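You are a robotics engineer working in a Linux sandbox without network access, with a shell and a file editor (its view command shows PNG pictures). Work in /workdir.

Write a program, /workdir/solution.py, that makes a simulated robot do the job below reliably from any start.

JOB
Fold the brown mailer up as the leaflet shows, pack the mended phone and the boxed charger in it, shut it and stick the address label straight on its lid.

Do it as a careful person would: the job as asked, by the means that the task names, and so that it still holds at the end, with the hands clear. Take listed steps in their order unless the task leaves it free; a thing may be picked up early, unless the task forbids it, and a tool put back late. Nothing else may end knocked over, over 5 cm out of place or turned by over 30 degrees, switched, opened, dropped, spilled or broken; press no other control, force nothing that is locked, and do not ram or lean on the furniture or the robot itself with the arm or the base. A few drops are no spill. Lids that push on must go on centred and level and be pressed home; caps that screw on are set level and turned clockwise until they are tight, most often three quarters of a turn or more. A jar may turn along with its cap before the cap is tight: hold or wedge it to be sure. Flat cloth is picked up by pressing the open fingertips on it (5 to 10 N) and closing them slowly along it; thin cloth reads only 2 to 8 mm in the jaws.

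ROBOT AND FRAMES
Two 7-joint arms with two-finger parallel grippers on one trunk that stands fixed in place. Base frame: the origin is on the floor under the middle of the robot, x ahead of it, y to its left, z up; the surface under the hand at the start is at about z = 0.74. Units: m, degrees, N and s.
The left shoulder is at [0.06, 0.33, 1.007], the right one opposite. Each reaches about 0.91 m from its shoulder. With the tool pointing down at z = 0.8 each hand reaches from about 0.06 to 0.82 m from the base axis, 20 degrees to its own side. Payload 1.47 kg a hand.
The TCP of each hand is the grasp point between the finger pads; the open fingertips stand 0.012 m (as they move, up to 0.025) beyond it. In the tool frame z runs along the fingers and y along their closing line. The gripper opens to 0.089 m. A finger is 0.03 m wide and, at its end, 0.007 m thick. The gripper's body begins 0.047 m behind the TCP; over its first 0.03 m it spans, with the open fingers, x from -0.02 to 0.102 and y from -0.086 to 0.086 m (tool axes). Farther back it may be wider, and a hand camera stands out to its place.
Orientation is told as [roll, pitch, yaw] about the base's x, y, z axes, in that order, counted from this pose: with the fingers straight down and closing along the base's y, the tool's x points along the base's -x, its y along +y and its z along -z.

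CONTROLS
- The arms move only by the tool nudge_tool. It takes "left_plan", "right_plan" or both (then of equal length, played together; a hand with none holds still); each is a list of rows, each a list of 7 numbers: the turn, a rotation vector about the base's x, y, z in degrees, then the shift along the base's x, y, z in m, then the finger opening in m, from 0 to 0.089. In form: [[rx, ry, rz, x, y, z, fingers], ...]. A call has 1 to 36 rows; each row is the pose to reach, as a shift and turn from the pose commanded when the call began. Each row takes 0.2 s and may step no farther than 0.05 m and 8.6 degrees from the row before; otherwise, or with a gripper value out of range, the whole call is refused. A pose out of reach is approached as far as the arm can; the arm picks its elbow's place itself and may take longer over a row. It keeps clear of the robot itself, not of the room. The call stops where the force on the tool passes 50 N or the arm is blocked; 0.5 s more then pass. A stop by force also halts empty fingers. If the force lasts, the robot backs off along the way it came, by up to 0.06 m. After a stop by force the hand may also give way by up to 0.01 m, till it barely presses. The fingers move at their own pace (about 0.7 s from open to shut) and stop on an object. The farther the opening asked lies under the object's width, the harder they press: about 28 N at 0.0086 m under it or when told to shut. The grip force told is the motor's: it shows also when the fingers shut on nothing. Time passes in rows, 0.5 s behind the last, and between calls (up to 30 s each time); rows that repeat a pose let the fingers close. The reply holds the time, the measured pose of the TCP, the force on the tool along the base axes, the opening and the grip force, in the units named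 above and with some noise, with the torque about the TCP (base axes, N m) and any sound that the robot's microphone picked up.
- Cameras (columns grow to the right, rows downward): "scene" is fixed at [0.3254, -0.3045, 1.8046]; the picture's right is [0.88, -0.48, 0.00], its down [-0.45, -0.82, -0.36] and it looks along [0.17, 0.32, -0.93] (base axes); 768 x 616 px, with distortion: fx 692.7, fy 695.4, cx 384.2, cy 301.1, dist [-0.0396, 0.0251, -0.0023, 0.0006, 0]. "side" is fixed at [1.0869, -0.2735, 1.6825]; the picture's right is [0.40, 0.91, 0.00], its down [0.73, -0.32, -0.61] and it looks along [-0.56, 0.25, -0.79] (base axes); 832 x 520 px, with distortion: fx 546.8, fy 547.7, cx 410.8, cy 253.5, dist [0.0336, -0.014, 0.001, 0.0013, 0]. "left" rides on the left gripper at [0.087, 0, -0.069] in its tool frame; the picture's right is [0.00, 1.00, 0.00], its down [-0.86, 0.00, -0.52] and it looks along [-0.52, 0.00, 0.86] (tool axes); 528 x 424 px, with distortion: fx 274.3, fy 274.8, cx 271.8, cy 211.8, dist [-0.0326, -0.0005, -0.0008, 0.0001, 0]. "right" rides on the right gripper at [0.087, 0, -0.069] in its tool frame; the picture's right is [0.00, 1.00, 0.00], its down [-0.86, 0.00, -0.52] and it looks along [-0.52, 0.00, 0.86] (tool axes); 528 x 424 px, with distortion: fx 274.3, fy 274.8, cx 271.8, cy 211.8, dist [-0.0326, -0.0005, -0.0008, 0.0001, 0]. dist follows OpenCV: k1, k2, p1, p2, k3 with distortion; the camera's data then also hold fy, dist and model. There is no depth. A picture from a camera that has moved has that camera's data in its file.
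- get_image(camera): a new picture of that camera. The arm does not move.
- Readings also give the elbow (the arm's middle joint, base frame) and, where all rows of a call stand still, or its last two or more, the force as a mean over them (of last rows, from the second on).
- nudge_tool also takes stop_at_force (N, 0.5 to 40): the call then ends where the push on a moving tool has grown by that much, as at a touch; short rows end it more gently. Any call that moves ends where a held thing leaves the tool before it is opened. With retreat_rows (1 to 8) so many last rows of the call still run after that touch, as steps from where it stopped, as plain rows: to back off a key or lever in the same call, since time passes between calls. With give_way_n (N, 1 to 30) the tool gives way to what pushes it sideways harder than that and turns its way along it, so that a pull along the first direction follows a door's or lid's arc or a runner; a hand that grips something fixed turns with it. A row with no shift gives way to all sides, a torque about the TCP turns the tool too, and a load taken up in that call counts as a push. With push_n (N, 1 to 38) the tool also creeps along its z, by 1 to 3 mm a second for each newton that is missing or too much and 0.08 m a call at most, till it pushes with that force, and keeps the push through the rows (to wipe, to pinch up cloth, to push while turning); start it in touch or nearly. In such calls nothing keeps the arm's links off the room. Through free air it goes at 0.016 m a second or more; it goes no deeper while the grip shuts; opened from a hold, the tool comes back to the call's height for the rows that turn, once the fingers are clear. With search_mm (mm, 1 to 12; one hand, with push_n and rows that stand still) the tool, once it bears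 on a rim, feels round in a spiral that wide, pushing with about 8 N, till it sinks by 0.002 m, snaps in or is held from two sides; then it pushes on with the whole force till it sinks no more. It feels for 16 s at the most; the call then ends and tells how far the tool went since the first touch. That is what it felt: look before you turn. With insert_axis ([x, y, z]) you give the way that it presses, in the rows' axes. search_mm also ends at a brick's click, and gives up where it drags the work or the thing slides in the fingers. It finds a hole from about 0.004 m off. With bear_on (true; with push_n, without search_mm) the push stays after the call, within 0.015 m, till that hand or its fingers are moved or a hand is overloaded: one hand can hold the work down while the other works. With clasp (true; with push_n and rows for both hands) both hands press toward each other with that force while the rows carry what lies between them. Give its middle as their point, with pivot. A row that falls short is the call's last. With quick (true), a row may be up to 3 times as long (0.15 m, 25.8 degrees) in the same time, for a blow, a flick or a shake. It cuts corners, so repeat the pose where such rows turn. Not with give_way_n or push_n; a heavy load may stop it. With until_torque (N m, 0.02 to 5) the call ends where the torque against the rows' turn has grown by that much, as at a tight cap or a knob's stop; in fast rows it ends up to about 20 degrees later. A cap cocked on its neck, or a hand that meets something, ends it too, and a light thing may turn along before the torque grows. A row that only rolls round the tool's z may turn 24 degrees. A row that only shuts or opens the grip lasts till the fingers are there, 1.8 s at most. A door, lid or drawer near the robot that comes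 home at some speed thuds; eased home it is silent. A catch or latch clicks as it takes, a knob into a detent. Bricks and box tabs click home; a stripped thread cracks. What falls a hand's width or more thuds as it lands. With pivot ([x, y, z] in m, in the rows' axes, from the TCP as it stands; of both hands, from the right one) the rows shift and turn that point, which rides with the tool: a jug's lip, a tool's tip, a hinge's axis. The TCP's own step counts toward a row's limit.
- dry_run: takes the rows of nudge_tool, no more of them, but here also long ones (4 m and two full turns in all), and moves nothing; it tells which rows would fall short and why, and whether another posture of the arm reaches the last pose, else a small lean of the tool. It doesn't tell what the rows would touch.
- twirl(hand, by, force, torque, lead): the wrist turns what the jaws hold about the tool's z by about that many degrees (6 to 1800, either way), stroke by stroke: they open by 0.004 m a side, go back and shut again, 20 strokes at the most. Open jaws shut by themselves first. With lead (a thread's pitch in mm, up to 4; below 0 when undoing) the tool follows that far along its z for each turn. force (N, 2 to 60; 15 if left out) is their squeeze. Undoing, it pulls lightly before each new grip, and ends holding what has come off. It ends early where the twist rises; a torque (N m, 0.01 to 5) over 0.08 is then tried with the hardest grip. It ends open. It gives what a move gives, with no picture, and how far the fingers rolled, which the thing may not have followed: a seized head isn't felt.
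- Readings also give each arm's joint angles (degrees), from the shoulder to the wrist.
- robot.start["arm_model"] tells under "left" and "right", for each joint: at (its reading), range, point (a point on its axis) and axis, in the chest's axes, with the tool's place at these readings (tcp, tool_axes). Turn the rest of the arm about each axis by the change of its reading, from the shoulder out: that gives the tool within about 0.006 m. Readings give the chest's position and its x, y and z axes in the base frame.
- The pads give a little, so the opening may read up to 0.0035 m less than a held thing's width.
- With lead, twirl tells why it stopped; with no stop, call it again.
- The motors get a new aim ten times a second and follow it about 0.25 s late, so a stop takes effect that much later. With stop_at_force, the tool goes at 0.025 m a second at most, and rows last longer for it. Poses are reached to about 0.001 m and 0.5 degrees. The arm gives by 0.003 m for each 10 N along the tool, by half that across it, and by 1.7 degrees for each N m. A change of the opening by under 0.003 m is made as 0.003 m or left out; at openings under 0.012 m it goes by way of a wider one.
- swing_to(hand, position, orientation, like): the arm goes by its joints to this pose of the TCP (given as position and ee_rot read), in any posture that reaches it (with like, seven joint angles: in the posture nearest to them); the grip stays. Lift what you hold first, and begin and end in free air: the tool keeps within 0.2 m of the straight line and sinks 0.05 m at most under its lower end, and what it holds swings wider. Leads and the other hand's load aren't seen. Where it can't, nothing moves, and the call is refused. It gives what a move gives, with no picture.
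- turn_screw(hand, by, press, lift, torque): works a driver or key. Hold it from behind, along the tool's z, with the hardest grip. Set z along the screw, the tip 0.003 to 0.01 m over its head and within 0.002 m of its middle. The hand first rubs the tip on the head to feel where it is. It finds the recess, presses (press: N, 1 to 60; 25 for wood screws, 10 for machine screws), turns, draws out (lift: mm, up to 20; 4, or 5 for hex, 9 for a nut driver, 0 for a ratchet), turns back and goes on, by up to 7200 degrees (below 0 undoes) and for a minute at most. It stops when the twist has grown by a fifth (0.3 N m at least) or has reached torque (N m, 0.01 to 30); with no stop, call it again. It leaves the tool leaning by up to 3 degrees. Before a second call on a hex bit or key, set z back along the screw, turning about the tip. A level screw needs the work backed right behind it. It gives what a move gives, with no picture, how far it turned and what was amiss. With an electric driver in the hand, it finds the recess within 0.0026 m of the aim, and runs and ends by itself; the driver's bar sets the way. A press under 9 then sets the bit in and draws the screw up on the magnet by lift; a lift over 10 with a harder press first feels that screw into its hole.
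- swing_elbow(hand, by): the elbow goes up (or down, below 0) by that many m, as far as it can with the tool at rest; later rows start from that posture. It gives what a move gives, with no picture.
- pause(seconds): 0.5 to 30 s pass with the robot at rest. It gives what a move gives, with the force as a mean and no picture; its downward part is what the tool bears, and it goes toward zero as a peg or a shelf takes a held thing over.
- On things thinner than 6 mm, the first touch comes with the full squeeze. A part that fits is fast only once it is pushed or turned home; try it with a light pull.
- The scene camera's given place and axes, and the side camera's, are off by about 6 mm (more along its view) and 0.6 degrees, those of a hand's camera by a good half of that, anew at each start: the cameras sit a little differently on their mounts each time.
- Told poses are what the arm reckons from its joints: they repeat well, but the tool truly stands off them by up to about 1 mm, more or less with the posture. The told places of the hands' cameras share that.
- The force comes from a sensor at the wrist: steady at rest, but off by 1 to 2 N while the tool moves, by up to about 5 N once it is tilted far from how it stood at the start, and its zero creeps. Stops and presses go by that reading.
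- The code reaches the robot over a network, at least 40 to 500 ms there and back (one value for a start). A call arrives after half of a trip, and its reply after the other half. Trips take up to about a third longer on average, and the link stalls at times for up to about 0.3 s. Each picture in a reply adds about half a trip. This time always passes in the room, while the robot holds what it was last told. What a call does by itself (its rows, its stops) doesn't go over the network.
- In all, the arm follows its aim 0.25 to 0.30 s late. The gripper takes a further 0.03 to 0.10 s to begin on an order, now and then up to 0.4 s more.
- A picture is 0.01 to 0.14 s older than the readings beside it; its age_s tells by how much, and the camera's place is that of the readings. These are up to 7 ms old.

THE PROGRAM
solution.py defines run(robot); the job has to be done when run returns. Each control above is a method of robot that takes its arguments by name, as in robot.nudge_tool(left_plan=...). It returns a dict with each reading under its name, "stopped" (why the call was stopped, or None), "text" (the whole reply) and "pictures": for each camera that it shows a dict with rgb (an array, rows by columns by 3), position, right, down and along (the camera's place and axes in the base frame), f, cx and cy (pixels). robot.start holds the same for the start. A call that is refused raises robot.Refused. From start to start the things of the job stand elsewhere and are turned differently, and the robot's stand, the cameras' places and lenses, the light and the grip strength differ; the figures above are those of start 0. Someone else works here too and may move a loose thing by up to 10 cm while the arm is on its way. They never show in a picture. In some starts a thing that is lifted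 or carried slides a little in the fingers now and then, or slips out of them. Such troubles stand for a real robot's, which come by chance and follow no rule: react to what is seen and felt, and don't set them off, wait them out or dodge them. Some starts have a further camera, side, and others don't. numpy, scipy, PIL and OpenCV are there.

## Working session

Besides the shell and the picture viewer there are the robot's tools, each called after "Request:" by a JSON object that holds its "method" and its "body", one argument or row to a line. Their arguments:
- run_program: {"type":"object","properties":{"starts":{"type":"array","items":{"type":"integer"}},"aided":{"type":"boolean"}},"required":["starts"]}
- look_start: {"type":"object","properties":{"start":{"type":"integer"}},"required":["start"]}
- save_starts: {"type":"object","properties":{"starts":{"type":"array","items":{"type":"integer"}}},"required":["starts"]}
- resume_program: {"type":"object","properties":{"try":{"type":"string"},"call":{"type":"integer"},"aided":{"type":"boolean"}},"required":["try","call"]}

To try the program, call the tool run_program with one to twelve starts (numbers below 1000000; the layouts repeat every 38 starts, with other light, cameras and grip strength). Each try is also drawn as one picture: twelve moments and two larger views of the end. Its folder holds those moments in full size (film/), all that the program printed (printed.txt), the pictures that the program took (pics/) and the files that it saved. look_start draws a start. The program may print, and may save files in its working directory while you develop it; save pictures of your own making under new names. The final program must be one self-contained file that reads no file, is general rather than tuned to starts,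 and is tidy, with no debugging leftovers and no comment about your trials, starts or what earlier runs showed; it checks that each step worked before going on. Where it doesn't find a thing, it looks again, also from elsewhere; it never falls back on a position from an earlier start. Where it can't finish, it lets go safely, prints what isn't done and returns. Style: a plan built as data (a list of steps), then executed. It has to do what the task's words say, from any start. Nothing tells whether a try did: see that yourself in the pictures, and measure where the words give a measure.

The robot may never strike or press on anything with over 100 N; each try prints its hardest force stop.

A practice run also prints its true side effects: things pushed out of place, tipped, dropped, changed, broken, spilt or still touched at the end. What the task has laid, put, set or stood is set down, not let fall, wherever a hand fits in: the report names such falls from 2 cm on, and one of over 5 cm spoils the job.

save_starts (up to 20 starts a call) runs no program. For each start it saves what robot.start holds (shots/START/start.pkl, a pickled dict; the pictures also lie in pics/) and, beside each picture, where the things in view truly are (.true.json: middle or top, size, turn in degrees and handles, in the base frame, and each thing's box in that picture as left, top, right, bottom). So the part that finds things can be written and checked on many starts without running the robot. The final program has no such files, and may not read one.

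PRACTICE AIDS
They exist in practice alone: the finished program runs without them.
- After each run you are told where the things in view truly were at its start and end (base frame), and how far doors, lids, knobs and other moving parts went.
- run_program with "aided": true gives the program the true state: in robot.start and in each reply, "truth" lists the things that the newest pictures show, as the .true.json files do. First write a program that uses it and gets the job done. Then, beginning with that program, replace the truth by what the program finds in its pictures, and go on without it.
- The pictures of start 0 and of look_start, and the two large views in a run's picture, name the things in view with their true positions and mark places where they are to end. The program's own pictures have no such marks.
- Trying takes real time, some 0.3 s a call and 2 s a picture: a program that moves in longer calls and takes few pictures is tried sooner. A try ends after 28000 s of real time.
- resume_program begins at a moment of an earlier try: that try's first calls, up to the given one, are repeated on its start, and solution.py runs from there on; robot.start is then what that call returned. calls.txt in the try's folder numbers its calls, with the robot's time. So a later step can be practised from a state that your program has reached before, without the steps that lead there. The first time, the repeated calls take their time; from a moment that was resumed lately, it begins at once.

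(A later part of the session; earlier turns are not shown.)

```bash
cd /workdir; sed -n 400,775p src/c_steps.py
```

```text
    job.hold(FRONT_WALL, LEFT)
    slide(job, goal)
    arms.go(LEFT, *[goal.pose(LEFT, *on_front_wall(goal, 87, height, 270)) for height in (37, 33)], step=3, turn=3, dwell=1)
    box = job.see({'front wall': 87})

    def behind(u, v, z=112):
        return box.pose(RIGHT, (u, v, z), 180, (0, 40), point=(-15, 0, 0))

    arms.go(RIGHT, behind(0, 215, 160), behind(125, 190, 130), behind(125, 104))
    arms.go(RIGHT, behind(44, 104), step=14, dwell=1)
    job.note('pushed')
    arms.go(RIGHT, behind(95, 104), behind(95, 190, 130), behind(0, 215, 150), step=25)


def roll_side(job, hand, grip):
    """Raise one outer wall, roll the inner wall over the ears and press its tab into the slot."""
    arms = job.arms
    job.hold(grip, -hand)
    box = job.box

    def pushing(v, z, lean, opening):
        """The inner fingertip is at (v, z)."""
        return box.pose(hand, (6, v, z), 180, (0, lean), opening, (0, -opening / 2, 0))

    def straddling(angle, radius, outer):
        """One finger lies on the outer wall at this height, the other is at this angle and radius from its top."""
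        inner, outer = np.array([93.3 - radius * sind(angle), 62.5 + radius * cosd(angle)]), np.array([95, outer])
        gap = inner - outer
        return box.pose(hand, (6, *(inner + outer) / 2), 180, (0, np.degrees(np.arctan2(gap[1], -gap[0]))), np.hypot(*gap))

    def on_outer_wall(lean, height, opening):
        at = (6, 93.3 + height * sind(lean) + 1.5 * cosd(lean), 1.5 + height * cosd(lean) - 1.5 * sind(lean))
        return box.pose(hand, at, 180, (0, lean), opening, (0, -opening / 2, 0))

    def inside(z, v, lean=0, opening=89, yaw=200, u=12):
        return box.pose(hand, (u, v, z), yaw, (0, lean), opening, (15, opening / 2, 0))

    def entering(v, z, lean, opening):
        return box.pose(hand, (6, v + opening / 2 * cosd(lean), z - opening / 2 * sind(lean)), 180, (0, lean), opening)

    arms.travel(hand, entering(215, 150, 40, 0))
    arms.go(hand, entering(235, 100, 40, 0), entering(228, 32, 40, 0))
    arms.go(hand, *itertools.starmap(entering, ((208, 35, 40, 0), (196, 56, 42, 0), (174, 82, 48, 10), (152, 99, 54, 25),
                                                (128, 106, 60, 45), (104, 96, 60, 45), (78, 86, 60, 45))), step=12, dwell=1)
    arms.go(hand, *itertools.starmap(straddling, ((60, 30, 45), (90, 30, 45), (105, 30, 41), (120, 30, 39), (135, 31, 38),
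                                                  (146, 30, 38))), step=6, turn=6, dwell=1)
    job.note('first push')
    # Squeezing the free end toward the outer wall moves the bend from the top crease into the inner one.
    arms.go(hand, on_outer_wall(2, 42, 45), on_outer_wall(8, 50, 80), on_outer_wall(20, 55, 80), step=10)
    arms.go(hand, on_outer_wall(20, 55, 68), gripped(on_outer_wall(20, 55, 63), 52), step=3, dwell=3)
    job.note('squeezed')
    arms.go(hand, gripped(on_outer_wall(20, 48, 63), 57), gripped(on_outer_wall(20, 30, 62), 56),
            gripped(on_outer_wall(20, 16, 58), 52), step=6, dwell=1)
    job.note('dragged')
    arms.go(hand, on_outer_wall(20, 24, 60), on_outer_wall(20, 26, 80), step=5, dwell=1)
    arms.go(hand, on_outer_wall(20, 52, 82), straddling(68, 75, 50), straddling(45, 66, 48), straddling(45, 45, 46), step=12, dwell=1)
    arms.go(hand, straddling(75, 44, 45), straddling(100, 41, 43), step=8, dwell=1)
    arms.go(hand, straddling(120, 37, 40), straddling(135, 33, 38), straddling(146, 30, 38), step=6, turn=6, dwell=1)
    job.note('second push')
    # The inner finger leads the tab over the slot while the open hand's knuckle presses on the ridge.
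    arms.go(hand, inside(37, 77, 0, 30, 180, 22), inside(37, 77, 0, 55, 185, 20), inside(34, 77), inside(22, 78, -3),
            inside(18, 87, -7), inside(15, 94, -8), step=7, turn=4, dwell=2)
    clicks = arms.clicks
    for depth in (-2, -8, -13, -17):
        arms.go(hand, inside(depth, 95, -8), step=3, dwell=1)
        job.note('lock')
        if arms.clicks > clicks or arms.force(hand)[2] > 41:
            break
    arms.go(hand, inside(4, 88, -4), inside(20, 78), step=6)
    arms.settle(hand, inside(40, 76), inside(90, 76), inside(160, 120), beside(box, hand, 200, 89), step=25)


def fold_wing(job, hand):
    """Sweep one wing of the lid forward and pinch it flat on the lid; it springs back to square."""
    arms = job.arms
    job.hold()
    wait(job, hand, 270, 30)
    job.hold(FRONT_WALL, -hand)
    box, lid = job.box, 55

    def at(u, v, z, opening=0, point=(0, 0, 0)):
        return box.pose(hand, (u, v, z), 270, (0, 52), opening, point)

    def sweeping(angle, radius=36, behind=9):
        u = lid - radius * sind(angle) + 2 * cosd(angle) + 6.5 * (angle < 90)
        opening = max(lid + behind - u, 0)
        return at(u, 82 + radius * cosd(angle) + 2 * sind(angle), 124, opening, (-15, -opening / 2, 0))

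    arms.go(hand, at(20, 175, 175), at(lid + 20, 170, 150), at(lid + 20, 118, 124, point=(-15, 0, 0)), dwell=1)
    arms.go(hand, *map(sweeping, range(0, 121, 20)), step=10, dwell=1)
    arms.go(hand, sweeping(135, 34, 6), sweeping(150, 33, 4), at(lid - 1.5, 52, 124, point=(-15, 0, 0)), step=8, dwell=4)
    arms.go(hand, sweeping(150, 33, 5), sweeping(130, 34), sweeping(105, 40), sweeping(80, 45), at(25, 150, 160, 50), step=14)
    arms.go(hand, box.pose(hand, (0, 170, 200), 270, (0, 20), 40))


def on_lid(lid, radius, gap=0):
    """The (u, z) of a point of the lid at this angle (0: upright, 90: shut), or this far off its outer face."""
    return np.array([52 - radius * sind(lid) + gap * cosd(lid), 62.5 + radius * cosd(lid) + gap * sind(lid)])


def fold_tuck(job):
    """Pinch the tuck flap and bend it, while the lid is swung back out of the way of the packing."""
    arms = job.arms
    job.hold(FRONT_WALL, LEFT)
    box = job.box

    def at(lid, tuck, opening=0):
        u, z = on_lid(lid, 100) + (1.2, 0) + 18 * np.array([-sind(lid + tuck), cosd(lid + tuck)])
        return box.pose(RIGHT, (u, 45, z), 270, (-lid - tuck, 0), opening)

    def between(start, end, count):
        return [at(*angles) for angles in np.linspace(start, end, count + 1)[1:]]

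    arms.travel(RIGHT, box.pose(RIGHT, (20, 170, 250), 270, (0, 20), 40))
    arms.go(RIGHT, raised(at(-2, 0, 40), 60), at(-2, 0, 40), dwell=1)
    arms.go(RIGHT, at(-2, 0), dwell=4)
    if not 1.2 < arms.opening(RIGHT) < 6:
        raise Trouble('the tuck flap is not between the fingers')
    arms.go(RIGHT, *between((-2, 0), (-50, 50), 5), *between((-50, 50), (-95, 112), 5), step=12, dwell=1)
    arms.go(RIGHT, *between((-95, 112), (-50, 60), 4), step=15)
    arms.go(RIGHT, at(-50, 60, 30), dwell=2)
    arms.go(RIGHT, shifted(arms.pose[RIGHT], (-10, 0, 60)), box.pose(RIGHT, (20, 200, 220), 270, opening=30))


# ---------------------------------------------------------------- packing

def grasp_for(place):
    """The right hand's yaw for closing across a thing, and the lean along the thing that brings a far one in reach."""
    yaw = (place.yaw - 70) % 180 + 70
    outward = np.array([place.x, place.y]) - RIGHT_SHOULDER
    lack = np.degrees(max(0, np.linalg.norm(outward) - 690) / 270)
    share = outward @ (cosd(yaw), sind(yaw)) / np.linalg.norm(outward)
    return yaw, -np.clip(lack * share / max(share ** 2, 0.1), -18, 18)


def set_down(arms, hand, lowest, opening):
    """Lower what the hand holds until it is borne, and open the fingers."""
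    arms.go(hand, at_height(arms.pose[hand], lowest), step=4, loaded=True, stop_at_force=3)
    arms.go(hand, raised(arms.pose[hand], 1))
    arms.go(hand, gripped(arms.pose[hand], opening), dwell=2)


def pack(job, name, floor):
    """Take a thing from where it lies and lay it in the middle of the box, on what is this high."""
    arms, sight, size = job.arms, job.sight, THINGS[name].size
    job.hold()
    arms.go(LEFT, job.box.pose(LEFT, (-20, 230, 170), 270, opening=89))
    place, foot = sight.find(name)
    for _ in range(5):
        width = min(size[:2])
        yaw, lean = grasp_for(place)

        def above(z, opening):
            return np.array([place.x, place.y, TABLE + z, yaw, lean * cosd(yaw), lean * sind(yaw), opening])

        seen = place
        arms.go(RIGHT, at_height(arms.pose[RIGHT], max(120, arms.pose[RIGHT][2] - TABLE)), above(120, width + 26), above(55, width + 26), dwell=1)
        place, foot = sight.find(name)
        if np.hypot(place.x - seen.x, place.y - seen.y) < 10:
            break
    yaw, lean = grasp_for(place)
    bite = 5 + 15 * sind(abs(lean))
    arms.go(RIGHT, above(45, width + 22), above(foot + bite, width + 22), step=15, dwell=1)
    arms.go(RIGHT, gripped(above(foot + bite, width), width - 12), dwell=3)
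    if abs(arms.opening(RIGHT) - width) > 5:
        raise Trouble(f'the {name} is not between the fingers')
    box = job.box
    turn = 90 if yaw < 180 else 270

    def in_box(u, v, z, opening=width - 12):
        frame = Frame(*box.place((u, v, 0))[:2], box.yaw + turn)
        return gripped(frame.pose(LEFT, (0, 0, z + bite), 0, (lean, 0), width), opening)

    arms.go(RIGHT, at_height(arms.pose[RIGHT], 40 + bite), step=15, loaded=True)
    arms.go(RIGHT, in_box(-25, -190, 40), in_box(-25, -180, 90), in_box(-25, 0, 90), in_box(0, 0, 75), step=25, loaded=True, dwell=1)
    box = job.see()
    if abs(arms.opening(RIGHT) - width) > 5:
        raise Trouble(f'the {name} has slipped out')
    arms.go(RIGHT, in_box(0, 0, 75), in_box(0, 0, floor + 14), step=15, loaded=True)
    set_down(arms, RIGHT, floor + bite - 5, width + 8)
    arms.go(RIGHT, raised(arms.pose[RIGHT], 20), in_box(-10, 0, 115, width + 8), in_box(-25, -200, 150, width + 8), step=25)


# ---------------------------------------------------------------- shutting

def shut_lid(job):
    """Fork lid and tuck flap, fold the flap under, lead it in behind the front wall and press the lid home."""
    arms = job.arms
    job.hold()
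    arms.travel(RIGHT, job.box.pose(RIGHT, (-25, 200, 170), 270, opening=44))
    box = job.see()

    def fork(lid, tuck, lean=0, opening=None):
        """The front finger lies on the tuck flap, the rear one on the lid or at this opening from the front one."""
        flap = lid + tuck
        normal, across = np.array([cosd(flap), sind(flap)]), np.array([cosd(lean), -sind(lean)])
        clear = 1.5 + max(0, 6.5 * across @ normal, 12.5 * across @ normal - 9 * sind(flap + lean))
        front = on_lid(lid, 100) + 37 * np.array([-sind(flap), cosd(flap)]) + clear * normal
        if opening is None:
            outer = np.array([cosd(lid), sind(lid)])
            opening = (on_lid(lid, 0, 1.5) - front) @ outer / (across @ outer)
        u, z = front + across * opening / 2
        return box.pose(RIGHT, (u, -25, z), 270, (lean, np.interp(lid, (-40, -3), (25, 0))), opening)

    def leading(front, lid, radius=56):
        rear = on_lid(lid, radius, 1.5)
        gap, (u, z) = rear - front, (rear + front) / 2
        return box.pose(RIGHT, (u, -25, z), 270, (-np.degrees(np.arctan2(gap[1], gap[0])), 0), np.hypot(*gap))

    def backstop(u, v, z):
        return box.pose(LEFT, (u, v, z), 180, (0, 50), point=(-15, 0, 0))

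    start = fork(-49, 56, 0, 44)
    arms.move({RIGHT: [box.pose(RIGHT, (110, 190, 200), 270, (0, 25), 44), box.pose(RIGHT, (175, 150, 170), 270, (0, 25), 44),
                       shifted(start, 15 * box.axes[:, 0]), start],
               LEFT: [box.pose(LEFT, (0, 200, 170), 200, (0, 20)), backstop(70, 180, 135)]})
    arms.go(RIGHT, *[fork(lid, tuck, 0, 44) for lid, tuck in ((-40, 57), (-30, 61), (-15, 70), (-5, 82), (-2, 100), (0, 118))],
            step=14, dwell=1)
    arms.go(RIGHT, fork(10, 118, 0, 44))
    arms.go(LEFT, backstop(70, 117, 85), backstop(64, 40, 28), backstop(54, 40, 28), dwell=1)
    arms.go(RIGHT, fork(12, 118, 0, 41), fork(15, 120), fork(22, 120), fork(30, 120), step=10, dwell=1)
    arms.go(RIGHT, fork(40, 120, -2), fork(46, 120, -7), fork(52, 119, -11), step=8, dwell=1)
    arms.go(RIGHT, fork(57, 118, -15), leading((-40, 74), 66), leading((-43, 70), 75), step=5, turn=4, dwell=1)
    arms.go(RIGHT, leading((-54, 69), 82), leading((-68, 66), 88, 60), step=5, turn=4, dwell=1)
    pressed = raised(arms.pose[RIGHT], -12)
    arms.go(RIGHT, pressed, pressed, raised(pressed, 14), step=3)
    arms.move({RIGHT: [raised(pressed, 40), box.pose(RIGHT, (0, 170, 170), 270, opening=70)],
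               LEFT: [backstop(66, 40, 28), backstop(70, 170, 135)]}, step=20, dwell=1)


# ---------------------------------------------------------------- labelling

def pinching(frame, swivel, pitch, u, z, opening=0):
    """The left hand at the near edge of a label in this frame, with the foremost corner of its lower pad at (u, z).

    The hand swivels in the plane of its pads, which leaves the label's bend as it is.
    """
    pose = frame.pose(LEFT, (0, 0, 0), 270, (pitch - 90, 0), opening)
    normal = attitude(pose)[:, 1] * np.sign(attitude(pose)[2, 1])
    axes = rot(normal, swivel) @ attitude(pose)
    bite = frame.place((u, 18 - 8 * np.sign(swivel) + 0.45 * max(swivel, 0), z)) + min(abs(swivel), 30) / 8 * attitude(pose)[:, 2]
    return pose_like(pose, bite + 15 * np.sign(swivel) * axes[:, 0] + normal * opening / 2, axes)


def label_grasp(job, label):
    """The plainest swivel and pitch that reach the label and the lid, and the arm's posture at both."""
    arms, wall = job.arms, max(420, label.y + 110)
    for swivel, pitch in sorted(itertools.product((0, 10, -10, 20, -20, 30), (40, 50, 60)), key=lambda s: abs(s[0]) + 1.5 * s[1]):
        picks = arms.safe_postures(LEFT, [pinching(label, swivel, pitch, *at) for at in ((-45, 160), (-50, 62), (-14, 62))], wall)
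        lays = picks and arms.safe_postures(LEFT, [pinching(job.box, swivel, 40, *at) for at in ((-10, 160), (-11, 69), (-60, 95))], wall)
        pairs = [(pick, lay) for pick in picks for lay in lays if arms.lowest(LEFT, pick, lay) > 125]
        if pairs:
            return swivel, pitch, *min(pairs, key=lambda pair: np.abs(pair[0] - pair[1]).max())
    raise Trouble('the label cannot be reached')


def stick_label(job):
    """Peel the label off its feeder, lay it on the middle of the lid and press it down all over."""
    arms = job.arms
    job.hold()
    arms.go(LEFT, job.box.pose(LEFT, (20, 200, 190), 180, opening=0))
    label, _ = job.sight.find('label')
    swivel, pitch, pick, lay = label_grasp(job, label)
    job.note(f'style {swivel} {pitch} {pick.round()} {lay.round()}')

    def on_label(*at):
        return pinching(label, swivel, pitch, *at)

    def on_box(*at):
        return pinching(job.box, swivel, 40, *at)

    def pressing(u, v, z, lean=0):
        return job.box.pose(RIGHT, (u, v, z), 270, (lean, 0), point=(0, 6.5 * (lean > 0), 0))

    arms.go(RIGHT, pressing(60, 190, 170, 20))
    arms.swing(LEFT, on_label(-45, 160), pick)
    job.sight.find('label')
    arms.go(LEFT, on_label(-50, 62, 30), on_label(-14, 62, 30), step=15, dwell=1)
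    arms.go(LEFT, on_label(-14, 72, 24), on_label(-14, 80, 14), step=4, dwell=1)
    arms.go(LEFT, on_label(-14, 80), dwell=4)
    arms.go(LEFT, on_label(-22, 92), on_label(-40, 118), step=5)
    arms.go(LEFT, on_label(-45, 160), step=15, dwell=1)
    job.sight.find('label')
    arms.swing(LEFT, on_box(-10, 160), lay)
    job.see()
    arms.go(LEFT, on_box(-4, 92), step=10, dwell=1)
    job.note('near')
    arms.go(LEFT, on_box(-4, 86), on_box(-8, 78), on_box(-11.5, 69), step=3, dwell=1)
    arms.go(RIGHT, pressing(30, 22, 105, 30), pressing(17, 22, 72, 30), dwell=1)
    arms.go(RIGHT, pressing(17, 22, 56, 30), step=3, dwell=1)
    job.note('pressed')
    arms.go(LEFT, on_box(-11.5, 69, 14), dwell=2)
    arms.go(LEFT, on_box(-30, 70, 14), step=4)
    arms.go(LEFT, on_box(-60, 95, 14), on_box(-40, 165, 14), step=15)
    job.note('withdrawn')
    arms.go(RIGHT, pressing(17, 22, 75, 30), step=10)
    arms.go(RIGHT, pressing(60, 150, 130, 20), beside(job.box, RIGHT, 270))
    wait(job, LEFT, 180)
    job.see()
    arms.go(RIGHT, pressing(15, 30, 80))
    for u, v in itertools.product((15, 0, -15), (30, 0, -30)):
        arms.go(RIGHT, *[pressing(u, v, z) for z in (72, 65, 58, 58, 72)], step=7)
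    arms.go(RIGHT, pressing(0, 0, 100), pressing(0, 170, 170), dwell=1)


# ---------------------------------------------------------------- the plan

def survey(job):
    """Look at the flat blank from several sides, which also trues up the cameras, and find the other things."""
    arms = job.arms
    for hand in SIDE:
        arms.swing(hand, ROOM.pose(hand, (430, 230, 230)))
    job.sight.survey(arms)


# folds: {crease: (the angle expected after the step, the least that counts as done)}
Step = namedtuple('Step', 'name action arguments folds tries', defaults=((), {}, 3))


def side_steps(hand):
    return [
        Step(f'fold the {SIDE[hand]} front ear in', fold_ear, (hand, -1), {sided(hand, 'front ear'): (85, 70)}),
        Step(f'fold the {SIDE[hand]} back ear in', fold_ear, (hand, 1), {sided(hand, 'back ear'): (78, 68)}),
        Step(f'raise the {SIDE[hand]} side', raise_side, (hand,), {sided(hand, 'outer wall'): (38, 25)}),
    ]


def double_wall(hand):
    return {sided(hand, 'outer wall'): (90, 83), sided(hand, 'wall top'): (94, 80), sided(hand, 'inner wall'): (86, 75)}


PLAN = [
    Step('find the things', survey),
    Step('crease the back wall', crease_back_wall, (), {'back wall': (35, 24)}),
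    Step('stand the back wall up', stand_back_wall, (), {'back wall': (76, 65)}),
    Step('stand the front wall up', stand_front_wall, (), {'front wall': (76, 62)}),
    *side_steps(RIGHT),
    *side_steps(LEFT),
    Step('stand the long walls upright', square_tray, (), {'back wall': (80, 75)}),
    Step('roll the right wall down and lock it', roll_side, (RIGHT, FRONT_WALL), double_wall(RIGHT)),
    Step('roll the left wall down and lock it', roll_side, (LEFT, SIDE_WALL), double_wall(LEFT)),
    Step('set the box back from the edge', carry_box),
    Step('fold the left wing', fold_wing, (LEFT,), {'left lid wing': (93, 84)}),
    Step('fold the right wing', fold_wing, (RIGHT,), {'right lid wing': (93, 84)}),
    Step('fold the tuck flap', fold_tuck, (), {'tuck flap': (56, 40), 'lid': (-49, -70)}),
    Step('pack the phone', pack, ('phone', 3)),
    Step('pack the charger', pack, ('charger', 19)),
    Step('shut the lid', shut_lid, (), {'lid': (91, 85), 'tuck flap': (88, 75)}),
    Step('stick the label on', stick_label),
]


def attempt(job, step):
    """Do a step once and check it.  Returns what is amiss, or None."""
    try:
        step.action(job, *step.arguments)
        job.see({name: expected for name, (expected, _) in step.folds.items()})
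    except (Trouble, job.robot.Refused) as trouble:
        job.clear()
        return str(trouble)
    short = [name for name, (_, least) in step.folds.items() if job.sight.folds[name] < least]
    return 'not folded far enough: ' + ', '.join(short) if short else None


def run(robot):
    job = Job(robot)
    for index, step in enumerate(PLAN):
        for _ in range(step.tries):
            amiss = attempt(job, step)
            print(f'{step.name}: {amiss or "done"}')
            if not amiss:
                break
        else:
            job.clear()
            print('Not done:', '; '.join(rest.name for rest in PLAN[index:]))
            return
```

```bash
cd /workdir; cat src/h_truth.py src/h_res.py src/h_cfg.py; cat dev/mkres.py dev/fk dev/fake2.py dev/vis.py dev/replay.py dev/data.py dev/edlib.py
```

```text
# ======== dev hook: truth in place of sight, with recording
import pickle,time
LOG=open('log.txt','w') if not globals().get('FAKE') else None
def log(*a):
    if LOG: print(*a,file=LOG,flush=True)
SH={'front wall':'F','back wall':'B','lid':'lid','tuck flap':'tuck','left front ear':'lfe','right front ear':'rfe','left back ear':'lbe','right back ear':'rbe','left outer wall':'lo','left wall top':'lt','left inner wall':'li','right outer wall':'ro','right wall top':'rt','right inner wall':'ri','left lid wing':'lw','right lid wing':'rw'}
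TN={'phone':('mended phone',90),'charger':('boxed charger',0),'label':('address label',90)}
EDGES={0:330,1:380,2:430,3:330,4:430,5:430,6:380,7:280,8:430,9:280,10:330,11:380,12:480,13:380,14:380,15:430,16:330,17:480,18:280,19:380,20:280,21:280,22:280,23:430,24:380,25:280,26:330,27:430,28:280,29:380,30:280,31:380,32:330,33:430,34:330,35:330,36:380,37:380}
def true_frame(T):
    m=T['brown mailer']; yaw=m['yaw']+90
    pts=[(T['brown mailer '+k]['pivot'][:2],v) for k,v in (('left outer wall',(0,.0933)),('right outer wall',(0,-.0933)),('front wall',(-.0515,0)),('back wall',(.0515,0))) if 'pivot' in T.get('brown mailer '+k,{})]+[(m['centre'][:2],(0,0))]
    A=np.array([p for p,_ in pts]); B=np.array([v for _,v in pts])
    if np.ptp(B,axis=0).max()>0.15:
        a=A-A.mean(0); c=B-B.mean(0); yaw=np.degrees(np.arctan2((c[:,0]*a[:,1]-c[:,1]*a[:,0]).sum(),(a*c).sum()))
    o=1000*(A.mean(0)-rot(Z,yaw)[:2,:2]@B.mean(0))
    return Frame(o[0],o[1],wrap(yaw))
def true_folds(T): return {k:T['brown mailer '+k]['now'] for k in SH if 'now' in T.get('brown mailer '+k,{})}
def true_thing(T,name):
    t=T[TN[name][0]]; return Frame(1000*t['centre'][0],1000*t['centre'][1],wrap(t['yaw']+TN[name][1])),1000*t['foot_top_z'][0]-TABLE
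def hands(arms,F):
    out=''
    for h in SIDE:
        p,R=arms.measured(h); out+=' | %s %.0f %.0f %.0f F%.1f %.1f %.1f o%.1f'%(SIDE[h][0],*F.local(p+R[:,2]*finger_length(arms.opening(h))),*arms.force(h),arms.opening(h))
    return out
def describe(T):
    if 'brown mailer' not in T: return 'no mailer in view'
    F=true_frame(T); return '%.1f %.1f %.1f t%d '%(F.x,F.y,F.yaw,T['brown mailer'].get('tilt',0))+' '.join('%s=%.0f'%(SH[k],v) for k,v in true_folds(T).items() if abs(v)>1.5)
def caller():
    import traceback
    return '/'.join(f.name for f in traceback.extract_stack()[-7:-2] if f.name not in('run','attempt','see','<module>','hold','track','grab'))[-40:]
class TruthSight:
    def __init__(s,robot,arms):
        s.robot,s.arms=robot,arms; s.T={t['name']:t for t in robot.start.get('truth',[])}; s.folds={k:0 for k in SH}; s.rec=[]; s.n=0
        s.box=true_frame(s.T); s.first=dict(s.T)
        s.edge=EDGES[min(range(38),key=lambda k:np.hypot(*(np.array(LABELS[k])-s.T['address label']['centre'][:2])))] if 'address label' in s.T else None
    def grab(s,kind,cams=('scene','side','left','right'),**extra):
        T={}; P={}
        for c in cams:
            try: r=s.robot.get_image(camera=c)
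            except s.robot.Refused: continue
            T.update({t['name']:t for t in r['truth']}); P[c]=s.n; s.n+=1
        s.T.update(T)
        for k,v in T.items(): s.first.setdefault(k,v)
        s.rec.append(dict(kind=kind,where=caller(),pics=P,truth=T,now={k:v for k,v in s.arms.now.items() if k not in('pictures','truth')},prior=(s.box.x,s.box.y,s.box.yaw),**extra))
        pickle.dump(dict(rec=s.rec,start={k:v for k,v in s.robot.start.items() if k!='pictures'}),open('rec.pkl','wb'))
        log('%3d %5.0fs %s [%s]'%(len(s.rec)-1,s.arms.now['clock'],kind,s.rec[-1]['where']),describe(T),hands(s.arms,s.box))
        return T
    def track(s,folds):
        T=s.grab('track',folds=folds); s.folds.update(folds); s.folds.update(true_folds(T))
        if 'brown mailer' in T: s.box=true_frame(T)
    def find(s,name):
        s.grab('find',('scene','side','left' if name=='label' else 'right'),name=name); log('    ',{k:v for k,v in s.T[TN[name][0]].items() if k not in('box','size')})
        return true_thing(s.T,name)
    def obstacles(s):
        out=[]; T=s.T
        if 'address label' in T: L=true_thing(T,'label')[0]; out.append((Frame(*L.place((48,0,0))[:2],L.yaw),(72,60),76))
        for n in('phone','charger'):
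            if TN[n][0] in T: out.append((true_thing(T,n)[0],np.array(THINGS[n].size[:2])/2,26))
        F=s.first
        if 'mended phone' in F and 'boxed charger' in F:
            p,c=[1000*np.array(F[n]['centre']) for n in('mended phone','boxed charger')]; b=p+(c-p)*55/117; out.append((Frame(b[0],b[1],F['mended phone']['yaw']),(53,130),6))
        return out
    def survey(s,arms):
        T=s.grab('survey'); s.box=true_frame(s.T); c=s.box.place((50,0,0))
        if s.edge is None: s.edge=EDGES[min(range(38),key=lambda k:np.hypot(*(np.array(LABELS[k])-s.T['address label']['centre'][:2])))]
        for dx,dy,z,yaw in((0,170,220,270),(70,130,190,180),(-60,150,190,75),(-20,170,190,180)):
            arms.move({h:[ROOM.pose(h,(min(c[0]+dx,610),h*c[1]+dy,z),yaw,opening=89)] for h in SIDE},dwell=1); s.grab('survey',('left','right')) if dx!=-20 else 0
Sight=TruthSight
G_STYLES=[]
def _note(job,tag):
    if globals().get('FAKE'): return 'style' in tag and G_STYLES.append(tag)
    s=job.sight; s.grab('note '+tag,('side',))
Job.note=_note
class Spy:
    def __init__(s,r): s.r=r; s.start=r.start; s.Refused=r.Refused
    def __getattr__(s,n):
        f=getattr(s.r,n)
        def g(**k):
            try: r=f(**k)
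            except s.Refused as e: log('   REFUSED',n,str(e)[:300]); raise
            if n!='get_image':
                notes=[l for l in r['text'].split('\n') if not l.startswith(('clock','left_','right_','chest','left joints','right joints','stops so far','hardest','truth'))]
                if notes: log('   note[%s]:'%caller(),str(notes)[:260])
                if r['left_elbow'][1]>.43: log('   ELBOW',caller(),r['left_elbow'])
            return r
        return g
_run=run; _attempt=attempt
def attempt(job,step):
    log('==',step.name); amiss=_attempt(job,step)
    if amiss: log('   AMISS',amiss)
    return amiss
def run(robot):
    t=time.time(); _run(robot if globals().get('FAKE') else Spy(robot)); log('real',time.time()-t)
LABELS= [[0.502, 0.331], [0.616, 0.173], [0.596, 0.28], [0.504, 0.202], [0.684, 0.404], [0.672, 0.381], [0.579, 0.26], [0.504, 0.223], [0.684, 0.229], [0.431, 0.402], [0.506, 0.347], [0.581, 0.311], [0.74, 0.292], [0.601, 0.309], [0.58, 0.275], [0.631, 0.422], [0.439, 0.382], [0.67, 0.39], [0.531, 0.442], [0.567, 0.328], [0.426, 0.228], [0.484, 0.349], [0.5, 0.268], [0.548, 0.277], [0.535, 0.402], [0.488, 0.351], [0.554, 0.17], [0.633, 0.249], [0.515, 0.382], [0.51, 0.375], [0.438, 0.235], [0.582, 0.309], [0.532, 0.259], [0.561, 0.376], [0.38, 0.245], [0.577, 0.299], [0.631, 0.357], [0.59, 0.198]]
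# ======== resume hook
def run(robot):
    robot=Spy(robot); t=time.time()
    if 'arm_model' not in robot.start:
        log('no model'); robot.start['arm_model']=AM; robot.start.setdefault('chest position',[0,0,1.007])
    T={}
    for c in ('scene','side','left','right'):
        try: T.update({x['name']:x for x in robot.get_image(camera=c)['truth']})
        except robot.Refused: pass
    for k,v in KNOWN.items(): T.setdefault(k,v)
    robot.start['truth']=list(T.values())
    job=Job(robot); job.sight.folds.update(FOLDS); job.sight.folds.update(true_folds(T)); job.sight.first.update(KNOWN)
    SETUP(job)
    for step in PLAN[[s.name for s in PLAN].index(FROM):]:
        amiss=attempt(job,step)
        if amiss or step.name==UPTO: break
    log('real',time.time()-t)
AM={'left': {'at': [38.81, -18.46, -15.28, 123.66, -4.97, 74.25, -154.41], 'range': [[-175.0, 175.0], [-116.0, 118.0], [-175.0, 175.0], [-3.0, 181.0], [-175.0, 175.0], [-95.0, 178.0], [-175.0, 175.0]], 'point': [[0.06, 0.33, 0.0], [0.06, 0.33, 0.0], [-0.0123, 0.3881, 0.2779], [0.0338, 0.3688, 0.294], [0.3528, 0.2232, 0.2752], [0.3528, 0.2232, 0.2752], [0.4213, 0.1904, 0.1782]], 'axis': [[0.0, 0.0, -1.0], [0.6267, 0.7793, 0.0], [0.2468, -0.1984, -0.9485], [0.4097, 0.9084, -0.0835], [-0.8677, 0.4163, 0.2716], [0.4325, 0.9016, -0.0001], [0.0002, 0.0, 1.0]], 'slides': [False, False, False, False, False, False, False], 'tcp': [0.4213, 0.1904, 0.0284], 'tool_axes': [[-1.0, 0.0007, 0.0002], [0.0007, 1.0, 0.0], [-0.0002, 0.0, -1.0]]}, 'right': {'at': [81.56, -30.17, -47.54, 119.36, -21.99, 82.61, -138.87], 'range': [[-175.0, 175.0], [-116.0, 118.0], [-175.0, 175.0], [-3.0, 181.0], [-175.0, 175.0], [-95.0, 178.0], [-175.0, 175.0]], 'point': [[0.06, -0.33, 0.0], [0.06, -0.33, 0.0], [0.0384, -0.4756, 0.2533], [0.0812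, -0.451, 0.2711], [0.363, -0.2433, 0.2985], [0.363, -0.2433, 0.2985], [0.4203, -0.1933, 0.2016]], 'axis': [[0.0, 0.0, 1.0], [-0.9892, 0.1468, 0.0], [-0.0738, -0.4971, 0.8646], [-0.5742, 0.73, 0.3707], [0.7469, 0.6525, -0.1282], [-0.658, 0.753, -0.0007], [0.0009, -0.0002, -1.0]], 'slides': [False, False, False, False, False, False, False], 'tcp': [0.4204, -0.1933, 0.0518], 'tool_axes': [[-1.0, -0.0004, -0.0008], [-0.0004, 1.0, -0.0002], [0.0009, -0.0002, -1.0]]}}
KNOWN={'address label': {'name': 'address label', 'centre': [0.439, 0.382, 0.815], 'size': [0.089, 0.046, 0.0], 'yaw': -83.0, 'tilt': 0, 'foot_top_z': [0.815, 0.816]}, 'mended phone': {'name': 'mended phone', 'centre': [0.671, -0.34, 0.754], 'size': [0.058, 0.128, 0.016], 'yaw': -110.0, 'tilt': 0, 'foot_top_z': [0.746, 0.762]}, 'boxed charger': {'name': 'boxed charger', 'centre': [0.562, -0.299, 0.756], 'size': [0.07, 0.036, 0.02], 'yaw': -110.0, 'tilt': 0, 'foot_top_z': [0.746, 0.766]}}
FOLDS={'left inner wall': 0.0, 'left wall top': 0.1, 'left outer wall': 0.0, 'left front ear': 84.6, 'left back ear': 76.5, 'front wall': 69.7, 'right front ear': 85.3, 'left lid wing': 0.1, 'back wall': 66.9, 'right wall top': 0.1, 'right outer wall': 38.2, 'right inner wall': -0.0, 'right back ear': 77.3, 'lid': 0.1, 'tuck flap': -0.0, 'right lid wing': 1.1}
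FROM='stand the long walls upright'
UPTO='roll the left wall down and lock it'
def SETUP(job):
    job.holding=(BASE,RIGHT); job.arms.pose[RIGHT][6]=44; job.arms.sync(RIGHT)
import sys,pickle
# mkres.py run k FROM UPTO setup
R=pickle.load(open(f'/workdir/runs/{sys.argv[1]}/rec.pkl','rb')); k=int(sys.argv[2]); T={}
for r in R['rec'][:k+1]: T.update(r['truth'])
SH=[n[13:] for n in T if n.startswith('brown mailer ') and 'now' in T[n]]
first={}
for r in R['rec']:
    for n in ('address label','mended phone','boxed charger'):
        if n in r['truth']: first.setdefault(n,r['truth'][n])
open('/workdir/src/h_cfg.py','w').write(f"AM={R['start']['arm_model']!r}\nKNOWN={first!r}\nFOLDS={ {n:T['brown mailer '+n]['now'] for n in SH}!r}\nFROM={sys.argv[3]!r}\nUPTO={sys.argv[4]!r}\ndef SETUP(job):\n    {sys.argv[5]}\n")
#!/bin/sh
cd /workdir; python3 dev/fake2.py $(seq 0 2 37) > /tmp/fa & python3 dev/fake2.py $(seq 1 2 37) > /tmp/fb; wait
cat /tmp/fa /tmp/fb | python3 -c "
import sys,re,collections
D=collections.OrderedDict()
for l in sys.stdin:
    m=re.match(r'(\S+ [A-Za-z][A-Za-z0-9 ]*?) (\d+:.*)',l)
    if m: D.setdefault(m[1],[]).append(m[2].strip())
    else: print(l.strip()[:250])
for k in sorted(D): print(k,' '.join(D[k])[:200])"
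"""offline kinematic + clearance check of solution.py on layouts: fake2.py 0 5 ..."""
import sys,io,contextlib,traceback; sys.path.insert(0,'/workdir/dev')
from kin import *
G={'__name__':'sol','FAKE':1}; exec(''.join(open('/workdir/src/'+f).read() for f in('a_base.py','b_sight.py','c_steps.py','h_truth.py')),G)
DOWN=G['DOWN']; Frame=G['Frame']
def hull(g):
    P=[(x,y*(g/2+6),24) for x in(-15,15) for y in(-1,1)]+[(x,y*(52+g*.38),-38) for x in(-15,15) for y in(-1,1)]+[(x,y,z) for x in(-20,38) for y in(-52,0,52) for z in(-49,-90)]
    P+=[(x,y,z) for x in(70,110) for y in(-20,20) for z in(-69,-104)]+[(-62,y,z) for y in(-25,25) for z in(-84,-126)]+[(x,y,z) for x,y in((45,0),(-45,0),(0,45),(0,-45)) for z in(-140,-200,-250)]
    return np.array(P,float)
def where():
    st=[f for f in traceback.extract_stack() if f.filename=='<string>' and f.name not in('move','go','settle','press','lift','swing','travel','run','_run','attempt','<module>','bear','hold')]
    return '/'.join('%s:%d'%(f.name,f.lineno) for f in st[-2:])
class Fake:
    class Refused(Exception): pass
    def __init__(s,n):
        s.start=start(5); s.j={h:np.array(s.start[h+'_joint angles'],float) for h in('left','right')}; s.g={h:0.0887 for h in s.j}; s.t=0; s.n=n
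        s.aim={h:fk(h,s.j[h])[:2] for h in s.j}; s.seen={}; s.start.update(s.read())
    def warn(s,k,val,msg=''):
        w=(where(),k)
        if w not in s.seen or val>s.seen[w][0]: s.seen[w]=(val,msg)
    def read(s):
        d={'stopped':None,'text':'clock','clock':s.t}; w=where()
        for h in s.j:
            p,R=s.aim[h]; pt=fk(h,s.j[h])[3]; g=s.g[h]
            if g==0: g=.009 if 'side_wall' in w else .003
            if 'pack' in w and g<.06: g+=.012
            d.update({h+'_position':p,h+'_ee_rot':Rot.from_matrix(R@DOWN).as_euler('xyz',degrees=True),h+'_ft_force':[0,0,0],h+'_ft_torque':[0,0,0],h+'_opening':g,h+'_joint angles':s.j[h],h+'_elbow':pt[3],h+'_finger_force':0})
        return d
    def check(s,h,e,swing=False):
        j=s.j[h]; p,M,_,pt=fk(h,j); js=h[0]+str(j.round().astype(int))
        if e>.002: s.warn('reach',1000*e,js)
        if j[3]>171: s.warn('J4',j[3],js)
        if abs(j[6])>170: s.warn('J7',abs(j[6]),js)
        if h=='left' and pt[3:7,1].max()>max(.43,s.sight.T['address label']['centre'][1]+.12): s.warn('wall',1000*pt[3:7,1].max(),js)
        W=1000*p+hull(1000*s.g[h])@M.T; w=where()
        for k,(F,half,top) in enumerate(s.sight.obstacles()):
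            if ('pack' in w and top<30) or ('label' in w and top>70 and h=='left' and not swing): continue
            L=F.local(W); d=np.maximum((np.abs(L[:,:2])-half).max(1),L[:,2]-top).min()
            if d<3: s.warn('hit%d'%top,-d,h)
        o='left' if h=='right' else 'right'; O=1000*s.aim[o][0]+hull(1000*s.g[o])@s.aim[o][1].T
        d=np.linalg.norm(W[:,None]-O,axis=2).min()
        if d<(40 if swing else 22) and not('stand_' in w and not swing) and 'roll_side' not in w: s.warn('other',-d,h)
        if swing:
            u,v,z=s.sight.box.local(W).T
            if ((z<80)&(u>-115)&(abs(v)<200)).any(): s.warn('swing low',-z.min(),h)
            if s.sight.folds['back wall']>60 and s.sight.folds['lid']<60 and ((z<225)&(u>40)&(abs(v)<145)&(u<130)).any(): s.warn('swing lid',0,h)
    def nudge_tool(s,left_plan=None,right_plan=None,**kw):
        plans={h:p for h,p in(('left',left_plan),('right',right_plan)) if p}; base=dict(s.aim)
        for i in range(len(left_plan or right_plan)):
            for h,plan in plans.items():
                p0,R0=base[h]; r=plan[i]; p=p0+r[3:6]; R=Rot.from_rotvec(np.radians(r[:3])).as_matrix()@R0; last=s.aim[h]
                if np.linalg.norm(p-last[0])>.05 or np.linalg.norm(G['turn_between'](R,last[1]))>8.6: s.warn('STEP',0)
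                s.j[h],e=ik(h,p,R,s.j[h],12); s.aim[h]=p,R; s.g[h]=r[6]; s.check(h,e)
        s.t+=.2*len(left_plan or right_plan)+.8
        return s.read()
    def swing_to(s,hand,position,orientation,like):
        h=hand; R=Rot.from_euler('xyz',orientation,degrees=True).as_matrix()@DOWN; j0=s.j[h]
        j1,e=ik(h,np.array(position),R,like)
        if V: print('   swing',where(),h,j0.round(),j1.round(),file=sys.stderr)
        for t in np.linspace(0,1,16): s.j[h]=j0+(j1-j0)*t; s.check(h,e,True)
        s.aim[h]=np.array(position),R; s.t+=1+np.abs(j1-j0).max()/55
        return s.read()
class Sight(G['TruthSight']):
    def __init__(s,robot,arms):
        s.robot,s.arms=robot,arms; s.first=s.T=T=truth(robot.n); s.folds={k:0 for k in G['SH']}; s.box=G['true_frame'](T); s.edge=G['EDGES'][robot.n]; robot.sight=s; s.trail=[]
        p,c=[np.array(T[n]['centre']) for n in('mended phone','boxed charger')]
        T.setdefault('yellow job board',dict(centre=p+(c-p)*55/117,yaw=T['mended phone']['yaw']))
    def grab(s,*a,**k): return {}
    def track(s,folds):
        s.folds.update(folds); w=where()
        if not s.trail or s.trail[-1]!=(round(s.box.x),round(s.box.y)): s.trail.append((round(s.box.x),round(s.box.y)))
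G['Sight']=Sight
_rw=G['roomy_way']
def rw(job,a,b):
    w=_rw(job,a,b); c=max(G['crowding'](job,f,G['FLAT_BLANK'],0) for f in w)
    if c>0: job.robot.warn('drag brush',c)
    return w
G['roomy_way']=rw
ALL={}; V='-v' in sys.argv
for n in [int(x) for x in sys.argv[1:] if x!='-v']:
    f=Fake(n); out=io.StringIO()
    with contextlib.redirect_stdout(out): G['run'](f)
    bad=[l for l in out.getvalue().split('\n') if l and not l.endswith(': done')][:1]
    if G['G_STYLES'] and not G['G_STYLES'][-1].startswith('style 0 40'): print('style',n,G['G_STYLES'][-1][6:])
    if V or bad: print('== layout',n,'edge',f.sight.edge,'time %.0f'%f.t,f.sight.trail,bad)
    for (w,k),(v,m) in f.seen.items():
        if k=='J4' and v<175 or k=='other' and v<(-15 if 'label' in w else -25): continue
        ALL.setdefault((w,k),[]).append('%d:%.0f'%(n,v)+(' '+m if V else ''))
for k,v in sorted(ALL.items()): print(*k,' '.join(v))
import sys,time; sys.path.insert(0,'/workdir/dev')
from data import *
for f in ('a_base','b_shape','b_sight'): exec(compile(open(f'/workdir/src/{f}.py').read(),f,'exec'))
_h=open('/workdir/src/h_truth.py').read(); FAKE=True
exec(_h[:_h.index('def hands')]); exec(_h[_h.index('LABELS='):])
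class FR:
    def __init__(s,start): s.start=start
def mkarms(start,now):
    a=Arms.__new__(Arms); a.robot=FR(start); a.now=now; return a
def mkviews(R,k,cams=CAMERAS):
    r=R['rec'][k]; a=mkarms(R['start'],r['now']); out=[]
    for c in cams:
        if c in r['pics']: out.append(View(c,pic(R,k,c),[cl for h in SIDE for cl in finger_clouds(a,h)+(arm_clouds(a,h) if SIDE[h]!=c else [])]))
    return out
def overlay(v,mailer=None,reach=3):
    im=np.clip(v.rgb*np.where(v.plain,1,.55)[...,None],0,255).astype(np.uint8).copy()
    if mailer:
        kept,P,N,off,noise=v.edges(mailer,reach); px,_=v.project(P)
        for p,o,n in zip(px,off,noise): cv2.circle(im,tuple(p.round().astype(int)),2,(0,255,0) if abs(o)<1.5*n else (255,0,0) if np.isnan(o) else (0,0,255),-1)
    return im
def ground(edge): return ROOM.place(outline_points(rectangle(edge+4,edge+470,-540,540),25))
def ground(edge): return ROOM.place(outline_points(rectangle(edge+4,edge+540,-540,540),25))
def calibrated(R,run):
    V=[v for k in range(5) if R['rec'][k]['kind']=='survey' or k==4 for v in mkviews(R,k)]
    col={c:table_colour([v for v in V if v.camera==c]) for c in CAMERAS}
    e=EDGES[int(run.split('start')[1])%38]
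    for v in V: v.weigh(col[v.camera],ground(e),[])
    T={}
    for r in R['rec'][:5]: T.update(r['truth'])
    f=fit(V,true_frame(T),dict.fromkeys(CREASES,0),np.zeros((3,6)),True)
    return V,col,e,f,T
RUNS=['083_start0','083_start1','083_start12','083_start22','084_start49','084_start50','084_start54','084_start60']
def true_board(T):
    p,c=[1000*np.array(T[x]['centre']) for x in('mended phone','boxed charger')]; b=p+(c-p)*55/117; return Frame(b[0],b[1],T['mended phone']['yaw'])
def err(F,G,per=360): d=G.local(F.origin); return '%.1f %.1f %.1f'%(d[0],d[1],wrap(F.yaw-G.yaw,per))
def blue(v): return np.clip(v.rgb*np.where(v.free[...,None],1,np.array([.6,.6,1]))+np.where(v.free,0,60)[...,None]*np.array([0,0,1]),0,255).astype(np.uint8)
exec(open('/workdir/dev/vis.py').read())
_fit=fit; LAST=[]
def fit(*a,**k): r=_fit(*a,**k); LAST.append(r); return r
def replay(run,show=(),verbose=True,upto=999):
    R=load_run(run); S=Sight(None,None); ims=[]; E=[]
    S.survey([v for k in range(5) if R['rec'][k]['kind']=='survey' or k==4 for v in mkviews(R,k)]); prev=None; TF={}
    for k,r in enumerate(R['rec'][:upto]):
        if r['kind']!='track' or 'brown mailer' not in r['truth']: continue
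        T=true_frame(r['truth']); TF.update(true_folds(r['truth'])); P=Frame(*r['prior'])
        if prev and P.distance(prev)>.3: S.box=P
        prev=T; folds=dict(r['folds'])
        if folds.get('back wall')==76: folds={'back wall':78,'left back ear':-10,'right back ear':-10}
        if 'right front ear' in folds or 'left front ear' in folds and len(folds)==1: folds['front wall']=71
        if any('back ear' in n for n in folds) and len(folds)==1: folds['back wall']=71
        V=mkviews(R,k); S.pictures=lambda:V; LAST.clear(); t=time.time(); ok=S.track(folds); f=LAST[-1]
        d=T.local(S.box.origin); E.append((d[0],d[1],S.box.yaw-T.yaw))
        bad=' '.join('%s %.0f/%.0f'%(SH[n],S.folds[n],TF[n]) for n in TF if n in S.folds and (abs(S.folds[n]-TF[n])>7 or n in r['folds']))
        if verbose and (verbose>1 or max(abs(d[0]),abs(d[1]))>2.5 or abs(E[-1][2])>1.2 or bad or not ok or f.matched<.65*f.seen):
            print(k,r['where'][-16:],'e %.1f %.1f %.1f'%E[-1],'%d/%d'%(f.matched,f.seen),'n%d'%len(LAST),'' if ok else 'LOST',bad)
        if k in show: ims+=[(f'{k} {v.camera}',overlay(v,Mailer(S.box,S.folds))) for v in V]
    E=np.array(E); print(run,'rms',np.sqrt((E**2).mean(0)).round(1),'max',np.abs(E).max(0).round(1),len(E))
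    if ims: sheet(ims,3,528)
if __name__=='__main__':
    replay(sys.argv[1],[int(a) for a in sys.argv[3:]],1,int(sys.argv[2]))
import pickle,glob,json,numpy as np,cv2,os
def load_run(name):
    R=pickle.load(open(f'/workdir/runs/{name}/rec.pkl','rb')); R['files']=sorted(glob.glob(f'/workdir/runs/{name}/pics/*.png'),key=lambda f:int(os.path.basename(f).split('_')[0]))
    R['off']=len(R['files'])-1-max(max(r['pics'].values()) for r in R['rec'] if r['pics']); return R
def pic(R,k,cam):
    f=R['files'][R['rec'][k]['pics'][cam]+R['off']]; assert cam in f,(f,cam)
    d=json.load(open(f[:-4]+'.json')); d={a:(np.array(b) if isinstance(b,list) else b) for a,b in d.items()}
    d['rgb']=cv2.imread(f)[:,:,::-1].copy(); d['file']=f; return d
def sheet(ims,n,w,out='/workdir/dev/m.png'):
    o=[]
    for t,im in ims:
        im=cv2.resize(np.ascontiguousarray(im[:,:,::-1]),(w,int(w*.8)),interpolation=cv2.INTER_AREA); cv2.putText(im,str(t),(3,14),0,.45,(0,255,255),1); o.append(im)
    o+=[o[0]*0]*(-len(o)%n); cv2.imwrite(out,np.vstack([np.hstack(o[i:i+n]) for i in range(0,len(o),n)]))
import re
s='';p=''
def load(path):
    global s,p
    p=path if path.startswith('/') else '/workdir/src/'+path; s=open(p).read()
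def save(): open(p,'w').write(s)
def between(a,b,new):
    global s
    i=s.index(a); j=s.index(b,i); s=s[:i]+new+s[j:]
def rep(a,b):
    global s
    assert s.count(a)>=1,a
    s=s.replace(a,b)
```

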